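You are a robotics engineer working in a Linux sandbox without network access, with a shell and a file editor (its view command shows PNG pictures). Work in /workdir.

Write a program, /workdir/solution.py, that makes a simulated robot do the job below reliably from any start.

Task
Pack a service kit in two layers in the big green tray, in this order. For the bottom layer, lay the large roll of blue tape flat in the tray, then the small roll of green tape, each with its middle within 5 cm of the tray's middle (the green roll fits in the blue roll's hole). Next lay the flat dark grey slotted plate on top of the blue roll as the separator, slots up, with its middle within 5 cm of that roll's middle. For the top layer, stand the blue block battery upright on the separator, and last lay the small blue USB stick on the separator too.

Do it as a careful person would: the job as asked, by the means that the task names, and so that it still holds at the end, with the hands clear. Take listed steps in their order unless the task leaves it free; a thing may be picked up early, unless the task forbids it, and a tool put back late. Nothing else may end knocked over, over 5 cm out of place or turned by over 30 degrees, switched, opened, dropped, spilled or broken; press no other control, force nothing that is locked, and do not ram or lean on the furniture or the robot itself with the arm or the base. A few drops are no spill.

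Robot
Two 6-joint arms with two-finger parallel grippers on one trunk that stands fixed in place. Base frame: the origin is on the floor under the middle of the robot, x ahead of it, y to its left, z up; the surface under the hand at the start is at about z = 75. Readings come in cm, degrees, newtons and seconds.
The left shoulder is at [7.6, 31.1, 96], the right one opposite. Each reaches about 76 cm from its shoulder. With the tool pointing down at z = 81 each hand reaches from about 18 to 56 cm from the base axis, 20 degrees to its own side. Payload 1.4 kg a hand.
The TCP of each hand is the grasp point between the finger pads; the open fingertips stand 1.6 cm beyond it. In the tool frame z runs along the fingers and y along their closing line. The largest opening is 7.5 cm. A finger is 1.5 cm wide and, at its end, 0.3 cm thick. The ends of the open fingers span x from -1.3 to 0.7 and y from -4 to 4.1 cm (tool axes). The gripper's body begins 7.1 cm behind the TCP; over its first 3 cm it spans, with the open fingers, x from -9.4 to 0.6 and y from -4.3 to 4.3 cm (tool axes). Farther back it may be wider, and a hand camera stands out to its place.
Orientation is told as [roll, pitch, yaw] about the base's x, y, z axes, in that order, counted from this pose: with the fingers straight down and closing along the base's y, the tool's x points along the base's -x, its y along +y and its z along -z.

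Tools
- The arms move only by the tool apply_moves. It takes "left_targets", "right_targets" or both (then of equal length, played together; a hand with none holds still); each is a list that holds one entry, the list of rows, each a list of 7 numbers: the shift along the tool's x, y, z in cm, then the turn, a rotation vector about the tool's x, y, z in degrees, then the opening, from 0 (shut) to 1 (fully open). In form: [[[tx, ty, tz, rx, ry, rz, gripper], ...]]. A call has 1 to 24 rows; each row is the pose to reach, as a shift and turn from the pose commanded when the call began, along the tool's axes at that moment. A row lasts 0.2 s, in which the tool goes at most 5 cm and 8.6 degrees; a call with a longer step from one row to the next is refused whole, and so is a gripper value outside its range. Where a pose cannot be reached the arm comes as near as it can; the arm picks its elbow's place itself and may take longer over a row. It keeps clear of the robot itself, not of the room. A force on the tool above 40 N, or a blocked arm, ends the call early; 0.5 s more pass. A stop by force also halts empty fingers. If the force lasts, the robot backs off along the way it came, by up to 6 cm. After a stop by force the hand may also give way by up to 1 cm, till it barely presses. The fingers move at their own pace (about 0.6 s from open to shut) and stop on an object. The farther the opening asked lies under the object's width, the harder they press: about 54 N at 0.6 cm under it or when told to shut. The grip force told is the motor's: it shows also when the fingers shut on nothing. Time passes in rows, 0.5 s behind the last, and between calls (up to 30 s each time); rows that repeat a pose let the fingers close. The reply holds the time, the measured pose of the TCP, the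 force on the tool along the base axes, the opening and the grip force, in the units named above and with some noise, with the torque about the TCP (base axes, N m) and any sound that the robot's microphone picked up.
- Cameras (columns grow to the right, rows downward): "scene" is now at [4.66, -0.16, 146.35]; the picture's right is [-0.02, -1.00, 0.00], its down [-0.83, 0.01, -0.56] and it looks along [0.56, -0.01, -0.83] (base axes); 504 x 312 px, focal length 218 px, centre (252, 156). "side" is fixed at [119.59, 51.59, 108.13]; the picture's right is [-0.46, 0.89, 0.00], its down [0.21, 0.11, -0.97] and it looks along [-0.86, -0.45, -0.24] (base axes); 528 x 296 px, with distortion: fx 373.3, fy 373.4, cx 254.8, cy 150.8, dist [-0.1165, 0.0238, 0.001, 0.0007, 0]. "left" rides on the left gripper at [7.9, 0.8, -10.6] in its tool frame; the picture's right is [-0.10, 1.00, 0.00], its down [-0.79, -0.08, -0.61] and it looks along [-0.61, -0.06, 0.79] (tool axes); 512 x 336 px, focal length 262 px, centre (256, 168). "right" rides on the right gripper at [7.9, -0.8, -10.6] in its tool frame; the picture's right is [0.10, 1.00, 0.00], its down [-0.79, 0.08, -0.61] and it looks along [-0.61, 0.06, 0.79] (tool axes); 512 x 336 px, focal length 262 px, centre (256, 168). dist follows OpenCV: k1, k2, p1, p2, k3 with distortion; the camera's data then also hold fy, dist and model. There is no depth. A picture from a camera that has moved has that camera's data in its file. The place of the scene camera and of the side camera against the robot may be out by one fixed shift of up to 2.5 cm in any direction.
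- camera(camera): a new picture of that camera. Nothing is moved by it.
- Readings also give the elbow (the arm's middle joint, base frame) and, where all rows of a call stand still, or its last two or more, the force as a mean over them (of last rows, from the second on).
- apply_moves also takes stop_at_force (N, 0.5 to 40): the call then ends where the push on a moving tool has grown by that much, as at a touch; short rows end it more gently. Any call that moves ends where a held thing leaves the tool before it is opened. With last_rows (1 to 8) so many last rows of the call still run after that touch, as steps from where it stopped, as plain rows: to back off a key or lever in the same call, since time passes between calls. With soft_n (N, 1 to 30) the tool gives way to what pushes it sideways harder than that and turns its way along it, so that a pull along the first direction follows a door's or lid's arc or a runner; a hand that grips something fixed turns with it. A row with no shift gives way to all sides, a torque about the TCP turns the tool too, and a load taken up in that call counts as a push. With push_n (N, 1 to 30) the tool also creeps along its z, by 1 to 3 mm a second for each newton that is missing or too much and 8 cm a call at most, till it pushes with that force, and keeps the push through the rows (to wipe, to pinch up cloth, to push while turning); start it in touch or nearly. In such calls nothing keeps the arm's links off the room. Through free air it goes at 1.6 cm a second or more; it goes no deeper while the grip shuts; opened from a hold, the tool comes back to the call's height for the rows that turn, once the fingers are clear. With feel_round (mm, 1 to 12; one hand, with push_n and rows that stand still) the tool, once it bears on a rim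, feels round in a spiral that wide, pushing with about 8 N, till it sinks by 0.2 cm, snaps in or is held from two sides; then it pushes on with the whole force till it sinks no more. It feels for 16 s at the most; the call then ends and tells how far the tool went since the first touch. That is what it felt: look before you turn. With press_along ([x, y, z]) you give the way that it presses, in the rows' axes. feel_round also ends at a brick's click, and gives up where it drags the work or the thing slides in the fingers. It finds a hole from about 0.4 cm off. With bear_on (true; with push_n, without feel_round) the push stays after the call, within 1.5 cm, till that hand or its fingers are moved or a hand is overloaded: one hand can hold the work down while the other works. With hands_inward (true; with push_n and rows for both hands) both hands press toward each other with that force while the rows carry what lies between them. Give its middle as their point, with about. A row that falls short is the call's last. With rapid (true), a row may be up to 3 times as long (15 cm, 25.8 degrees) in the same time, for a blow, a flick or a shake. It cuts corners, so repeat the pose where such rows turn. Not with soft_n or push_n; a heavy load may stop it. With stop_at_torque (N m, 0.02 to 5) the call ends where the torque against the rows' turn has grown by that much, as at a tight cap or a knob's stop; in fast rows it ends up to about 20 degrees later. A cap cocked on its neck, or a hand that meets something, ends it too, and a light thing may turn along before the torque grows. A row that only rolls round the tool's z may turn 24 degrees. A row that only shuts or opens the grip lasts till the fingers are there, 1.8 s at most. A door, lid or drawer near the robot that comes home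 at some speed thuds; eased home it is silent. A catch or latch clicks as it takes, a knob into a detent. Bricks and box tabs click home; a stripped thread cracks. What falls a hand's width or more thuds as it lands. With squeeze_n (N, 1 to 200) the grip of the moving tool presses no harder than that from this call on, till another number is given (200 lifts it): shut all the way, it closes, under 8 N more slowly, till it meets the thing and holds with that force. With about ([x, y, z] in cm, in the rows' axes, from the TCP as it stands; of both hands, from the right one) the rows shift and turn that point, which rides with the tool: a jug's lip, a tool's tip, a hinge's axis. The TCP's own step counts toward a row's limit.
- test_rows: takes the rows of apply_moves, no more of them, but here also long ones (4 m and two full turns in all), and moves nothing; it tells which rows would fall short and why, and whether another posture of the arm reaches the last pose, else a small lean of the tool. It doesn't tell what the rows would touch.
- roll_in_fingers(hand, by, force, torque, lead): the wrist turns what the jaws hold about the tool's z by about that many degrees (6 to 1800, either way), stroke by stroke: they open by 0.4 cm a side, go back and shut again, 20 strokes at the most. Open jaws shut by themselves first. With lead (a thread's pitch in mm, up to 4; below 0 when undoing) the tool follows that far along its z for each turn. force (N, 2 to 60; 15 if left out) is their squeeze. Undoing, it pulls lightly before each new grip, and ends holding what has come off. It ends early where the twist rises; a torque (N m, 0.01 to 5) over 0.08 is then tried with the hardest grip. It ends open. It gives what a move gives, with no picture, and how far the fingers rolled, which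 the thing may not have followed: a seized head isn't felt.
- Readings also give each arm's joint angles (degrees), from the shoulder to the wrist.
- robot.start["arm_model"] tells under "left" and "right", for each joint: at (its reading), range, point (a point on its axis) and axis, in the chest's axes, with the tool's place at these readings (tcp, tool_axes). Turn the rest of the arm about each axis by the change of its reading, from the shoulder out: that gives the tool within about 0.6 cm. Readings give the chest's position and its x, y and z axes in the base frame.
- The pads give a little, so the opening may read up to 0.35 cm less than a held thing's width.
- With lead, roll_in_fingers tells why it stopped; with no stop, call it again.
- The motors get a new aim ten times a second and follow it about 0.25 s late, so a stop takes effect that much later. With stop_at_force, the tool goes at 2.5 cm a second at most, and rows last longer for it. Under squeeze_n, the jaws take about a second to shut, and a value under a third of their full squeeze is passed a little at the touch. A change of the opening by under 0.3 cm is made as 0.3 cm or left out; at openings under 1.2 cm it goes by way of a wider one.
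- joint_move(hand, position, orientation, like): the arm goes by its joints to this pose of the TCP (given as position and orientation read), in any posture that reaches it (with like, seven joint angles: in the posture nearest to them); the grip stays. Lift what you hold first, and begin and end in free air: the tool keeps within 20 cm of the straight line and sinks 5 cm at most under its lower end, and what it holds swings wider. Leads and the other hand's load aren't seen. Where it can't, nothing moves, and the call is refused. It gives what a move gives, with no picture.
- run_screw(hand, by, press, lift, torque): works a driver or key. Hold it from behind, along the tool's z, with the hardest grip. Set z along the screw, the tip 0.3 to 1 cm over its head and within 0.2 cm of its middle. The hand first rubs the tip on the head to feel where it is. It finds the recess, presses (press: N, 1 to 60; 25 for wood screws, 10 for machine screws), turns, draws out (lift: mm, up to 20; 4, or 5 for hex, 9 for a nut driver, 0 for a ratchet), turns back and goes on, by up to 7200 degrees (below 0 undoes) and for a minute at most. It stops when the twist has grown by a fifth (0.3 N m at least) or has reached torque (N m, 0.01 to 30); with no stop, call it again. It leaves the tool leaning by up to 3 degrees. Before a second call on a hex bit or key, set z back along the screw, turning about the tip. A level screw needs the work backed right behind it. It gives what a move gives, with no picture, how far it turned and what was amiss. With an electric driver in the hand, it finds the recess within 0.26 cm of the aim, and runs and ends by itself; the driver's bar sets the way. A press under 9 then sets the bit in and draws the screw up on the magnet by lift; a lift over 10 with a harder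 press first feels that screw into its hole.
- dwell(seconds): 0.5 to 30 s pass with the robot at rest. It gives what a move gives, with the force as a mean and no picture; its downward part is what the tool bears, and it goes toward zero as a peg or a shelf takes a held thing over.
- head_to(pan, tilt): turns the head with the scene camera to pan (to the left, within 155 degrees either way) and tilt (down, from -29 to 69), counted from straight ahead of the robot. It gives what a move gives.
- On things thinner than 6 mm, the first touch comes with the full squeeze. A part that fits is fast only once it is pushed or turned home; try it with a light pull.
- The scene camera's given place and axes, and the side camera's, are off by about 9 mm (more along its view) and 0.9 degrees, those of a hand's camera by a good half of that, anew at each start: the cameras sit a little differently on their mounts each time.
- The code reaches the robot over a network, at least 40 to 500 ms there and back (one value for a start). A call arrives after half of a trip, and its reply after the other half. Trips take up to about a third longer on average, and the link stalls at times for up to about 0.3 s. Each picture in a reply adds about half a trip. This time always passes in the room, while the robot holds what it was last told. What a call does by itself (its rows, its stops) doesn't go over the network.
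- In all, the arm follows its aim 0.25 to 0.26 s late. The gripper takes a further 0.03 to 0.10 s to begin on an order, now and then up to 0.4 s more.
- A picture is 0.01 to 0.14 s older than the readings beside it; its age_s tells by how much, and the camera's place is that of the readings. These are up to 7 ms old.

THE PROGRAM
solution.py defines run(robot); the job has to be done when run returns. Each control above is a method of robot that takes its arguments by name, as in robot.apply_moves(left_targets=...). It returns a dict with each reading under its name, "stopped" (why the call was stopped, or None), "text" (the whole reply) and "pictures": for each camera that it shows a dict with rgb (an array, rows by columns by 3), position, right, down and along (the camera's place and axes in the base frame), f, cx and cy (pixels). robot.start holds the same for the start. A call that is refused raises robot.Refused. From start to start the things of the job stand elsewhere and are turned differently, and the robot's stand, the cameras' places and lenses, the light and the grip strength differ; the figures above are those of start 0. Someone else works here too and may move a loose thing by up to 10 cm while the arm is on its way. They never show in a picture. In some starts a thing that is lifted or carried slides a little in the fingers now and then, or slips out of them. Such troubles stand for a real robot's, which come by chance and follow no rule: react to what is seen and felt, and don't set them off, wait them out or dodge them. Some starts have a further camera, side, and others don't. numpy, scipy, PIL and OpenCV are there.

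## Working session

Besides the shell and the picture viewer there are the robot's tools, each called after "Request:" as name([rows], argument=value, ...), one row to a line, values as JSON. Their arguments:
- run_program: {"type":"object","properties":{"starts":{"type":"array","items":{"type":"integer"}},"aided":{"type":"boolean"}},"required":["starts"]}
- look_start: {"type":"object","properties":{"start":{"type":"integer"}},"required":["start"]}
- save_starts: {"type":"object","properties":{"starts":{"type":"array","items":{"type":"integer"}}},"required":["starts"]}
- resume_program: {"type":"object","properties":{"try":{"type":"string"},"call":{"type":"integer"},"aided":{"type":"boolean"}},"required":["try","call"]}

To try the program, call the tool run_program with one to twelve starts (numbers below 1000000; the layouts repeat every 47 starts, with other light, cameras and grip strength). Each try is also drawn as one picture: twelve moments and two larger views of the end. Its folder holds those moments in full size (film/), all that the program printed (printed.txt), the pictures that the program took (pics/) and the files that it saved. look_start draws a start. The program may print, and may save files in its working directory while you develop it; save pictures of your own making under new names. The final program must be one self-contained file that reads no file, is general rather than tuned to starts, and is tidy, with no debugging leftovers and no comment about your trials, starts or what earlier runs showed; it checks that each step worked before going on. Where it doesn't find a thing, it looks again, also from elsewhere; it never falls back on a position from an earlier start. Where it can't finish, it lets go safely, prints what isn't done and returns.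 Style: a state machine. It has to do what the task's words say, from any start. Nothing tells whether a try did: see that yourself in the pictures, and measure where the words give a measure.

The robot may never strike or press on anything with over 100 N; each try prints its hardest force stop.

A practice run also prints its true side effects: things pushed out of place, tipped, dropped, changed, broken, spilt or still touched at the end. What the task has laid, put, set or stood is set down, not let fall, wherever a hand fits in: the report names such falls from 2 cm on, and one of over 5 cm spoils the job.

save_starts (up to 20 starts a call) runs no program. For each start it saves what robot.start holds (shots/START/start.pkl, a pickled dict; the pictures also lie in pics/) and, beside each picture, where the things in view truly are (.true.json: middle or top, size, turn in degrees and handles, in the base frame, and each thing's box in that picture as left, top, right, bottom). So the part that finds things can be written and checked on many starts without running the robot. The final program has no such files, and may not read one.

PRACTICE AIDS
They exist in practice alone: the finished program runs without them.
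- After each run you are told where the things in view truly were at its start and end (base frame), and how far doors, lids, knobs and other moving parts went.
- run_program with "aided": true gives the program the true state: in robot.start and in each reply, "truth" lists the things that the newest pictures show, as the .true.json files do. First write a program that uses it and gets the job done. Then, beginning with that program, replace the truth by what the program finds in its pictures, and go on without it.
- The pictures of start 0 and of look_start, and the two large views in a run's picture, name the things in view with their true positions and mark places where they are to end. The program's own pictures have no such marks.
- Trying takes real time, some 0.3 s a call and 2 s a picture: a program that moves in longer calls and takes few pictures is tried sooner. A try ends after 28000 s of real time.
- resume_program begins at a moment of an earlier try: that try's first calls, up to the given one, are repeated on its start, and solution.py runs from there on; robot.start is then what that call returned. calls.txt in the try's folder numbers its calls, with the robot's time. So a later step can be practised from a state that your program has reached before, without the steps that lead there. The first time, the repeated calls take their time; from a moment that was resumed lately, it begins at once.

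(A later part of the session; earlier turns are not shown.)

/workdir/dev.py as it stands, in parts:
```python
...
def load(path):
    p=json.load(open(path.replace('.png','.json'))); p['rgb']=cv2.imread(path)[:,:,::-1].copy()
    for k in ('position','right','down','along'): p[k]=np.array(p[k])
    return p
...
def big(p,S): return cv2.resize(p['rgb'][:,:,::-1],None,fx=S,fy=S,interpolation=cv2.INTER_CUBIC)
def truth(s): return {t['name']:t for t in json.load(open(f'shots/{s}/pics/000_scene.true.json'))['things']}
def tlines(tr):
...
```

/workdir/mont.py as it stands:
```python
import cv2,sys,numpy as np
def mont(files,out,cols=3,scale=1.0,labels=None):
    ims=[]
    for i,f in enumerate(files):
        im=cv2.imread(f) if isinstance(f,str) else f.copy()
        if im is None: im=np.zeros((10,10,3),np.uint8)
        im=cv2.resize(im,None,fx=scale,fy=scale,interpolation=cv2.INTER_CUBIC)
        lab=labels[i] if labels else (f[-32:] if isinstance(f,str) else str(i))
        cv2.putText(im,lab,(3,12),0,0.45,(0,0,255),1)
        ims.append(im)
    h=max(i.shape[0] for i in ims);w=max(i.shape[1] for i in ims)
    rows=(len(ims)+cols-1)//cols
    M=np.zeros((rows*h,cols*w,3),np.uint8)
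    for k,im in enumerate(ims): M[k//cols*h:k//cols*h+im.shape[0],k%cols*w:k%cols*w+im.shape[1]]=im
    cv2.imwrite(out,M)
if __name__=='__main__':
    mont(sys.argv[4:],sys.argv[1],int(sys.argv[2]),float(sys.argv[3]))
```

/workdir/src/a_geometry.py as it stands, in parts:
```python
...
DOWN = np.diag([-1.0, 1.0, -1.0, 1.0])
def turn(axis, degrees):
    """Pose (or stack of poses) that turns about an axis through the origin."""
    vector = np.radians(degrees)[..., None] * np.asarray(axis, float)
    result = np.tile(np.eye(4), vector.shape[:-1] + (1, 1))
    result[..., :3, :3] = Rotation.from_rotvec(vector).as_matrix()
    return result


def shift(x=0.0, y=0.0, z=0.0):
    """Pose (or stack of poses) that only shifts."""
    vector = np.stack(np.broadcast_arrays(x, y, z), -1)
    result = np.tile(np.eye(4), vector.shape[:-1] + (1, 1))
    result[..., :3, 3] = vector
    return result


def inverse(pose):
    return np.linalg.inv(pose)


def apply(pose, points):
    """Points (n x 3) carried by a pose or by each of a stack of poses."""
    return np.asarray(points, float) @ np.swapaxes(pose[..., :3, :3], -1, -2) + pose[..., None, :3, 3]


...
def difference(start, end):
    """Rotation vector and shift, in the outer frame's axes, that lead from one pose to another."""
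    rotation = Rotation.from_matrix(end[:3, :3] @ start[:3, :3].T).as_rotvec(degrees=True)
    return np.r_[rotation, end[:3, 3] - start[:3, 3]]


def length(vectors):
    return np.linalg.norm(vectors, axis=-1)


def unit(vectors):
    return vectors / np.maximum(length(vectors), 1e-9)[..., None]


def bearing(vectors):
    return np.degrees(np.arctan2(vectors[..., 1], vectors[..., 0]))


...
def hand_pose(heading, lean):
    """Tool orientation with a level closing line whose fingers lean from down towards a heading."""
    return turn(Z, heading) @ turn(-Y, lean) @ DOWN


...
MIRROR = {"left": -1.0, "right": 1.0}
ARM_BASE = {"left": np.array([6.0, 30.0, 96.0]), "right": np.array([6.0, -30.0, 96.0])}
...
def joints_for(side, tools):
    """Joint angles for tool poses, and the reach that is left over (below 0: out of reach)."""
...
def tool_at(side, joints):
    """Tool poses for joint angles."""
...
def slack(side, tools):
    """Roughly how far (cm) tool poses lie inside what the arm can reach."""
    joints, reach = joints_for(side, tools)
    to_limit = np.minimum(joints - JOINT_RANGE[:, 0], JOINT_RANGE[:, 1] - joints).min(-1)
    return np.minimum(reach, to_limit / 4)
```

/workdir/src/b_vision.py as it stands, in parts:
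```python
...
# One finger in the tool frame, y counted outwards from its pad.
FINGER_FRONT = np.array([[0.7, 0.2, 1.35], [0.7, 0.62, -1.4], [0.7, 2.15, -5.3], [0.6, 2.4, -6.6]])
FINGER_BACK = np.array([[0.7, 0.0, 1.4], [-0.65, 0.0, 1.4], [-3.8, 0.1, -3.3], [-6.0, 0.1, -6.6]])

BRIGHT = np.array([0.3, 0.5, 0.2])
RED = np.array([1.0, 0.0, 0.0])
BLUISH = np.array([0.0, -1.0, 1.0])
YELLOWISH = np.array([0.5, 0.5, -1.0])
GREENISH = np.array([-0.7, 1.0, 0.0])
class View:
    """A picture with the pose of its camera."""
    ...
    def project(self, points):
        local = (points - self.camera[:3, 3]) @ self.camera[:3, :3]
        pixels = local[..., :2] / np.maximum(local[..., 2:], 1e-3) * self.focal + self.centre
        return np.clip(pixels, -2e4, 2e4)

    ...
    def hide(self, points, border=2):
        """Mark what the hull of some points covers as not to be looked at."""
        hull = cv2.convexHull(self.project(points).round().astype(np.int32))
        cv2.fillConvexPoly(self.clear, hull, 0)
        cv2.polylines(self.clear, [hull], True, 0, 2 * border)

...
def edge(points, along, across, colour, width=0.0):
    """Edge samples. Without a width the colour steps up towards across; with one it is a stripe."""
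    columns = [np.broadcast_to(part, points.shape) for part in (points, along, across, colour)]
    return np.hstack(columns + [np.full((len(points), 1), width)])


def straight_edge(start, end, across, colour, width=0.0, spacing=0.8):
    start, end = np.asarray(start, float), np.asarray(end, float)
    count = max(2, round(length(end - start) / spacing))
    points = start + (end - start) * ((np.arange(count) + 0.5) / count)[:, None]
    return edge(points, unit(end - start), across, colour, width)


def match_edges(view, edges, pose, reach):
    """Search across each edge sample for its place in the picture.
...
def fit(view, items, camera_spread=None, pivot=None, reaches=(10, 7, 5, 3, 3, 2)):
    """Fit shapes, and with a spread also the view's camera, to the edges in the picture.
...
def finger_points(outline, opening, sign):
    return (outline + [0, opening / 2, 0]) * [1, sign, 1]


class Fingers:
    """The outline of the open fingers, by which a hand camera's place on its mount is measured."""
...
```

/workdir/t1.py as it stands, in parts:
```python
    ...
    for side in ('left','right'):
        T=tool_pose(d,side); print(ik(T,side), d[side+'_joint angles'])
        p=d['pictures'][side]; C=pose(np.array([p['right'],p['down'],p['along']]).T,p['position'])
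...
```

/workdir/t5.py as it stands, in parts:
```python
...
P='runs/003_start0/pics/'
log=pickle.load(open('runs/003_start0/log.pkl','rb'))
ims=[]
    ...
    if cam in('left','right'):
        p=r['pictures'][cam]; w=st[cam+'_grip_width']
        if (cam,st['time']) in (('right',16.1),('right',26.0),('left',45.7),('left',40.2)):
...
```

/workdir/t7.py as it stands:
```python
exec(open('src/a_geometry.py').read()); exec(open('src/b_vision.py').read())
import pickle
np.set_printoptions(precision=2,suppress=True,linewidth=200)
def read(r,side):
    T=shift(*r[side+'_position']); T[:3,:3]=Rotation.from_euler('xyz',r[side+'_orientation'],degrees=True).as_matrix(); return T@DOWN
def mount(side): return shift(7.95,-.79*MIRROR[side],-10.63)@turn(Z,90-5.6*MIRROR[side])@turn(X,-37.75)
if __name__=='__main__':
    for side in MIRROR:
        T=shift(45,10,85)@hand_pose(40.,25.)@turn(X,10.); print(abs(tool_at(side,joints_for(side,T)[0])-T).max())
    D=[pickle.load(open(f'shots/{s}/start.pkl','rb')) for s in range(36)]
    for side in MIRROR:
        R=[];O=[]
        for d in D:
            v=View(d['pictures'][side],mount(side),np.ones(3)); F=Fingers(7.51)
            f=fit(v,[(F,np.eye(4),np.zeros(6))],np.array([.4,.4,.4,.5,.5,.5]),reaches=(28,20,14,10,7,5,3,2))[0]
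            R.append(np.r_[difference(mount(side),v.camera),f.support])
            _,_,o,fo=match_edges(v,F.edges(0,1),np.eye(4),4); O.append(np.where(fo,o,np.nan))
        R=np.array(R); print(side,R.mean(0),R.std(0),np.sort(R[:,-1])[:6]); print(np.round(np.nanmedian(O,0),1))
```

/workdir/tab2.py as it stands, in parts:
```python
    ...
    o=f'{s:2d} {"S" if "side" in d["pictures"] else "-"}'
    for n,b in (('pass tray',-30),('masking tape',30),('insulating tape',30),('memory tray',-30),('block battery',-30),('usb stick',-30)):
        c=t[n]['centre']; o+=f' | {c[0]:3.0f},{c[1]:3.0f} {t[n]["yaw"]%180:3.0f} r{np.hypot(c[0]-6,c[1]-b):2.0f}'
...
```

```bash
cd /workdir; python3 - <<'E'
s=open('src/b_vision.py').read()
s=s.replace("[[0.7, 0.2, 1.35], [0.7, 0.62, -1.4], [0.7, 2.15, -5.3], [0.6, 2.4, -6.6]]","[[0.7, 0.2, 1.35], [0.7, 0.72, -1.4], [0.7, 2.37, -5.3], [0.6, 2.6, -6.6]]")
s=s.replace("[[0.7, 0.0, 1.4], [-0.65, 0.0, 1.4], [-3.8, 0.1, -3.3], [-6.0, 0.1, -6.6]]","[[0.55, 0.0, 1.48], [-0.68, 0.0, 1.48], [-4.42, 0.1, -3.3], [-8.0, 0.1, -6.6]]")
open('src/b_vision.py','w').write(s)
E
cat > src/c_shapes.py <<'E'

# -------------------------------------------------------------------------------------- shapes

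class Roll:
    def __init__(self, radius, hole, height, colour):
        self.radius, self.hole, self.height, self.colour = radius, hole, height, colour
        self.core = 0.3

    def edges(self, eye, fine):
        out = turn(Z, np.arange(0.0, 360, 7.5))[:, :3, 0]
        along, top = np.cross(Z, out), Z * self.height / 2
        outline = out * self.radius + np.where((out @ eye > self.radius)[:, None], -top, top)
        return np.vstack([edge(out * (self.hole + self.core / 2) + top, along, out, RED, self.core),
                          edge(outline, along, -out, self.colour)])


class Plate:
    half = np.array([6.0, 11.25, 0.5])
    base = -0.2
    pitch = 3.5
    def edges(self, eye, fine):
        wide, long, top = self.half
        slots = self.pitch * (np.arange(6) - 2.5)
        parts = []
        for sign in (-1, 1):
            end = -top + 0.1 if sign * eye[1] > long else self.base
            parts.append(straight_edge([-wide, sign * long, end], [wide, sign * long, end], sign * Y, GREENISH))
            side = -top + 0.1 if sign * eye[0] > wide else self.base
            for middle in self.pitch * np.arange(-3, 4):
                parts.append(straight_edge([sign * wide, middle - 0.7, side], [sign * wide, middle + 0.7, side],
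                                           sign * X, GREENISH, spacing=0.4))
        if fine:
            parts += [straight_edge([-wide, y, top], [wide, y, top], Y, -BRIGHT, 0.27) for y in slots]
        return np.vstack(parts)


class Tray:
    half = np.array([20.0, 15.0, 3.5])
    rim = np.array([20.0, 15.0])
    def edges(self, eye, fine):
        long, wide = self.rim
        parts = []
        for sign in (-1, 1):
            parts.append(straight_edge([1 - long, sign * wide, 3.5], [long - 1, sign * wide, 3.5], Y, BRIGHT, 0.9, 1.2))
            parts.append(straight_edge([sign * long, 1 - wide, 3.5], [sign * long, wide - 1, 3.5], X, BRIGHT, 0.9, 1.2))
        return np.vstack(parts)

E
cat > t9.py <<'E'
from t7 import *
exec(open('src/c_shapes.py').read())
import json
from mont import mont
def truth(s): return {t['name']:shift(*t['centre'])@turn(Z,t['yaw']) for t in json.load(open(f'shots/{s}/pics/000_scene.true.json'))['things'] if 'centre' in t}
SH={'masking tape':Roll(5.6,3.8,2.5,BLUISH),'insulating tape':Roll(3.1,1.7,1.9,YELLOWISH),'memory tray':Plate(),'pass tray':Tray()}
def overlay(v,pairs,S=1.25):
    im=cv2.resize(np.clip(v.rgb,0,255).astype(np.uint8)[:,:,::-1],None,fx=S,fy=S,interpolation=cv2.INTER_CUBIC)
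    for sh,T in pairs:
        E=sh.edges((inverse(T)@v.camera)[:3,3],True); P,_,o,f=match_edges(v,E,T,2)
        for u,oo,ff in zip(v.project(P),o,f): cv2.circle(im,tuple((((u+.5)*S-.5)*16).astype(int)),12,(0,255,255) if ff and abs(oo)<1.3 else (0,0,255),-1,cv2.LINE_AA,4)
    return im
def handview(pic,r,side,M):
    T=read(r,side); v=View(pic,T@M,np.ones(3))
    for sg in (-1,1): v.hide(apply(T,finger_points(np.vstack([FINGER_FRONT,FINGER_BACK]),r[side+'_grip_width'],sg)))
    return v,T
def calib(pic,side):
    v=View(pic,mount(side),np.ones(3)); fit(v,[(Fingers(7.51),np.eye(4),np.zeros(6))],np.array([.4,.4,.4,.5,.5,.5]),reaches=(28,20,14,10,7,5,3,2)); return v.camera
def go(pic,r,side,M,tr):
    v,T=handview(pic,r,side,M)
    for n,z in (('masking tape',76.25),('insulating tape',75.95)): tr[n][2,3]=z
    fs=fit(v,[(SH[n],tr[n],np.array([0,0,.3,.05,.05,0])) for n in SH],np.array([3,3,3,.6,.6,.6]),T[:3,3],reaches=(25,20,14,10,7,5,3,3,2))
    return v,np.r_[difference(T,v.camera@inverse(M)),[f.support for f in fs]],overlay(v,[(SH[n],f.pose) for n,f in zip(SH,fs)])
if __name__=='__main__':
    ims=[]
    D=[pickle.load(open(f'shots/{s}/start.pkl','rb')) for s in range(36)]
    for side in MIRROR:
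        R=[]
        for s,d in enumerate(D):
            v,e,im=go(d['pictures'][side],d,side,calib(d['pictures'][side],side),truth(s)); R.append(e)
            if s in(1,4,5): ims.append(im)
        R=np.array(R); print(side); print(R[:12]); print(np.median(R,0),R.std(0))
    for cam,r,st in pickle.load(open('runs/003_start0/log.pkl','rb')):
        if cam in MIRROR:
            v,e,im=go(r['pictures'][cam],st,cam,calib(D[0]['pictures'][cam],cam),truth(0)); print(cam,e,st[cam+'_joint angles'])
            if st['time'] in (12.2,37.3,42.8): ims.append(im)
    mont(ims,'v/a.png',3)
E
python3 t9.py
```

```text
left
[[ 0.15 -1.2  -0.83 -0.21  0.33 -0.1   1.    0.95  0.    0.92]
 [ 1.75 -4.17 -0.49 -0.24  0.92  0.25  1.    0.96  0.    0.45]
 [ 0.26  2.79 -1.69 -0.05 -0.33  0.05  0.92  0.98  0.    0.57]
 [ 1.33 -0.13 -0.12  0.01  0.19 -0.12  0.99  1.    1.    0.91]
 [ 0.06 -1.27 -2.38 -0.07  0.26 -0.36  1.    1.    0.    0.91]
 [-1.96 -2.82  2.09  0.12  0.2  -0.22  1.    0.97  0.    0.91]
 [-0.27 -0.98  0.28 -0.11  0.16 -0.13  1.    0.96  0.    0.53]
 [-0.31  2.97  1.9   0.05 -0.32 -0.01  1.    0.89  0.    0.43]
 [-0.41  0.57 -1.1   0.02 -0.13  0.    1.    0.99  0.    0.86]
 [-0.99  1.61 -1.46 -0.06 -0.19 -0.02  1.    0.97  0.    0.5 ]
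 [-0.54  2.7  -0.34  0.01 -0.29 -0.01  1.    0.97  0.    0.62]
 [ 2.04  3.19 -3.24  0.16  1.17 -0.1   1.    0.77  0.67  0.95]]
[-0.71 -0.11  0.08 -0.01 -0.13 -0.01  1.    0.97  0.    0.64] [1.49 1.88 2.36 0.16 0.4  0.14 0.01 0.06 0.33 0.23]
right
[[ 0.38  0.43  0.37 -0.15 -0.06  0.01  0.    0.    1.    0.98]
 [-2.29  1.25  0.59 -0.01 -0.37 -0.05  0.18  0.    0.99  0.97]
 [-0.23 -0.38  0.21 -0.08  0.01  0.05  1.    0.    1.    0.99]
 [ 1.08  0.83 -2.55 -0.1  -0.08  0.04  0.    0.    1.    0.79]
 [-0.7   2.86  4.79  0.19 -0.57 -0.04  0.92  1.    1.    1.  ]
 [-1.92  3.52  0.43  0.19 -1.06  0.08  0.32  0.    1.    1.  ]
 [ 0.78 -2.29 -0.79 -0.06  0.41  0.1   0.67  0.    1.    0.96]
 [-0.3  -0.03 -0.48  0.06 -0.15  0.05  0.    0.    1.    0.98]
 [-0.55 -1.19  1.29  0.03 -0.04  0.01  0.8   0.    1.    0.96]
 [-0.15 -0.76  2.    0.02  0.01 -0.    1.    0.    1.    0.92]
 [ 1.88 -1.35 -1.97 -0.2   0.53  0.1   1.    0.57  1.    1.  ]
 [-2.1  -1.52  1.18  0.09  1.27 -1.24  0.2   0.    0.84  0.56]]
[-0.18  0.04  0.19 -0.06  0.01 -0.    0.68  0.    1.    0.98] [1.37 1.66 2.37 0.39 0.78 0.39 0.4  0.19 0.16 0.15]
right [ 0.85  0.54 -0.17 -0.02 -0.05  0.14  0.    0.    1.    0.  ] [5.7, 13.0, 0.0, 105.0, 62.0, 89.9, 88.6]
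right [ 0.97  0.53 -0.22 -0.01 -0.1   0.12  0.    0.    0.99  0.  ] [5.8, 18.4, 0.0, 115.4, 46.3, 90.1, 88.7]
right [ 0.76  0.46 -0.05  0.01 -0.04  0.15  0.    0.    0.98  0.  ] [5.7, 25.4, 0.0, 119.3, 35.7, 90.0, 88.7]
right [ 0.78  0.42 -0.17  0.02 -0.12  0.1   0.    0.    0.99  0.  ] [5.8, 25.4, 0.0, 119.5, 35.5, 90.0, 88.8]
right [ 0.75  0.57 -0.27 -0.02 -0.06  0.1   0.    0.    1.    0.  ] [5.8, 14.1, 0.0, 109.1, 57.6, 90.1, 88.8]
right [ 0.54  0.1   0.78 -0.26 -0.01  0.1   0.    0.    1.    0.94] [4.2, 21.7, 0.0, 92.8, 44.3, 91.3, 4.2]
right [ 0.36 -0.03  0.33 -0.25 -0.08  0.1   0.    0.    1.    0.25] [3.7, 35.4, 0.0, 89.9, 35.1, 91.0, 3.6]
right [ 0. -0. -0.  0.  0.  0.  0.  0.  0.  0.] [9.1, 40.1, 0.0, 78.3, 26.5, 92.4, 3.5]
right [-0.  0. -0.  0.  0.  0.  0.  0.  0.  0.] [8.7, 52.3, 0.0, 64.2, 28.2, 92.2, 2.9]
left [ 0.26 -1.07 -0.38 -0.11  0.18 -0.03  1.    0.95  0.    1.  ] [-20.4, 18.6, 0.0, 100.3, 51.0, 88.2, -10.3]
left [ 0.06 -1.22 -0.86 -0.05  0.23 -0.05  1.    0.97  0.    0.42] [-19.9, 27.7, 0.0, 107.6, 35.0, 88.3, -9.9]
left [ 0.42 -1.01 -0.46 -0.03 -0.02 -0.1   1.    0.    0.    0.84] [-21.2, 51.6, 0.0, 47.3, 71.4, 88.2, -10.9]
left [ 0.4  -0.89 -0.01 -0.08  0.22 -0.04  1.    0.    0.    0.88] [-20.9, 55.7, 0.0, 57.9, 56.5, 88.2, -10.8]
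left [ 0.61 -0.12 -1.42  0.15  0.05  0.22  0.75  0.    0.37  0.48] [-1.6, 47.5, 0.0, 54.9, 79.1, 89.0, -61.3]
left [-0.23 -1.07 -0.82 -0.02  0.04 -0.12  1.    1.    0.    1.  ] [-7.3, 55.0, 0.0, 36.1, 87.9, 90.1, 11.5]
```

View /workdir/v/a.png

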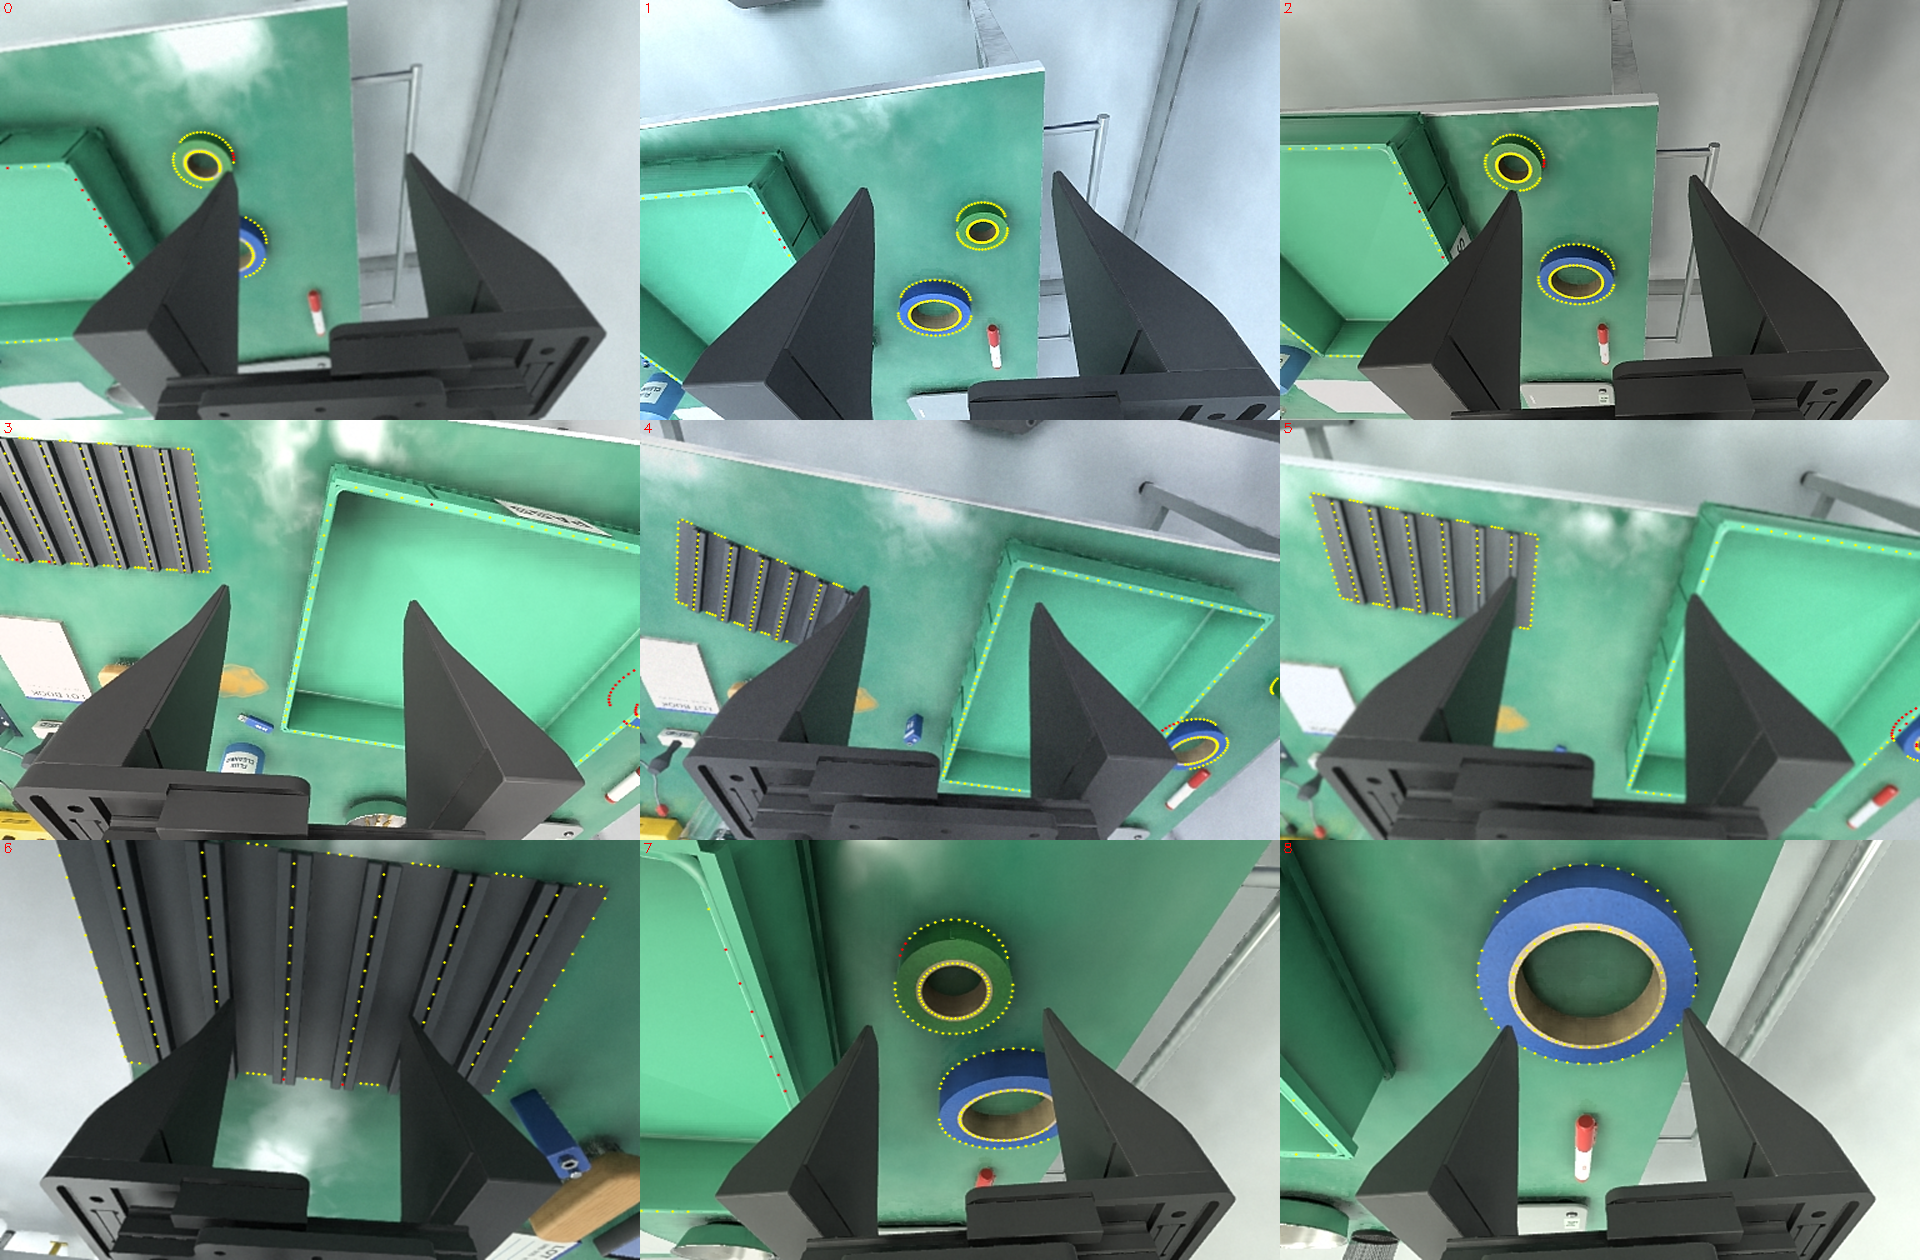

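```bash
cd /workdir; cat src/a_geometry.py > solution.py; cat >> solution.py <<'E'
import pickle
np.set_printoptions(precision=2,suppress=True,linewidth=200)
def read(r,side):
    T=shift(*r[side+'_position']); T[:3,:3]=Rotation.from_euler('xyz',r[side+'_orientation'],degrees=True).as_matrix(); return T@DOWN
class Xp:
    def __init__(s, robot):
        s.robot=robot; s.r=robot.start; s.log=[]
    def path(s,side,Ts,g=1,hold=1,**kw):
        ref=read(s.r,side)
        Ts=list(Ts)+[Ts[-1]]*hold
        while Ts:
            ch,Ts=Ts[:24],Ts[24:]
            rows=[]
            for T in ch:
                d=difference(np.eye(4),inverse(ref)@T); rows.append([*map(float,d[3:]),*map(float,d[:3]),g])
            s.r=s.robot.apply_moves(**{side+'_targets':[rows]},**kw); ref=ch[-1]
        print(side,s.r['time'],ref[:3,3],'err',difference(ref,read(s.r,side)),s.r[side+'_wrist_force'],s.r['stopped'],[(k,v) for k,v in s.r.items() if k not in s.robot.start and 'allow' not in k])
    def move(s,side,T,**kw):
        if slack(side,T)<0: print('unreachable',T[:3,3]); return False
        q0=joints_for(side,read(s.r,side))[0]; q1=joints_for(side,T)[0]
        for n in range(1,80):
            Ts=tool_at(side,np.linspace(q0,q1,n+1)); D=np.array([difference(a,b) for a,b in zip(Ts,Ts[1:])])
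            if length(D[:,:3]).max()<8 and length(D[:,3:]).max()<4: break
        s.path(side,Ts[1:],**kw); return True
    def pic(s,cam,tag=''):
        r=s.robot.camera(camera=cam); s.log.append((cam,tag,r['pictures'][cam],{k:v for k,v in s.r.items() if k not in('pictures','left','right','scene','side')})); return r
    def look(s,side,c,dh,lean,up,tag):
        for ln in range(lean,56,5):
            h=bearing(c-ARM_BASE[side])+dh; R=hand_pose(h,float(ln))
            ray=R[:3,:3]@unit(np.array([-.45,0,.89])); cam=c-ray*up/-ray[2]
            T=shift(*(cam-R[:3,:3]@[7.9,0,-10.6]))@R
            T[2,3]=max(T[2,3],85.5)
            if slack(side,T)>.4:
                s.move(side,shift(z=3)@T); s.move(side,T); s.pic(side,tag); s.move(side,shift(z=3)@T); return
def run(robot):
    x=Xp(robot)
    tr={t['name']:np.array(t['centre']) for t in robot.start['truth'] if 'centre' in t}
    park={s:shift(26,-42*MIRROR[s],100)@hand_pose(-25*MIRROR[s],0.) for s in MIRROR}
    for s in MIRROR: x.move(s,park[s])
    x.r=robot.head_to(pan=0,tilt=54); x.pic('scene')
    x.look('left',tr['pass tray'],0,-5,34,'tray')
    x.look('left',tr['masking tape'],0,10,22,'blue')
    x.look('left',tr['insulating tape'],60,0,22,'green')
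    x.move('left',park['left'])
    x.look('right',tr['pass tray'],0,-5,34,'tray')
    x.look('right',tr['memory tray'],85,15,21,'plate')
    x.look('right',tr['memory tray'],-60,0,21,'plate')
    x.look('right',tr['block battery'],0,0,24,'battery')
    x.look('right',tr['block battery'],40,20,17,'battery')
    x.look('right',tr['usb stick'],0,20,18,'usb')
    x.look('right',tr['pass tray']+[14,5,0],0,25,20,'tray')
    pickle.dump(x.log,open('log.pkl','wb'))
E
```

```text
(no output)
```

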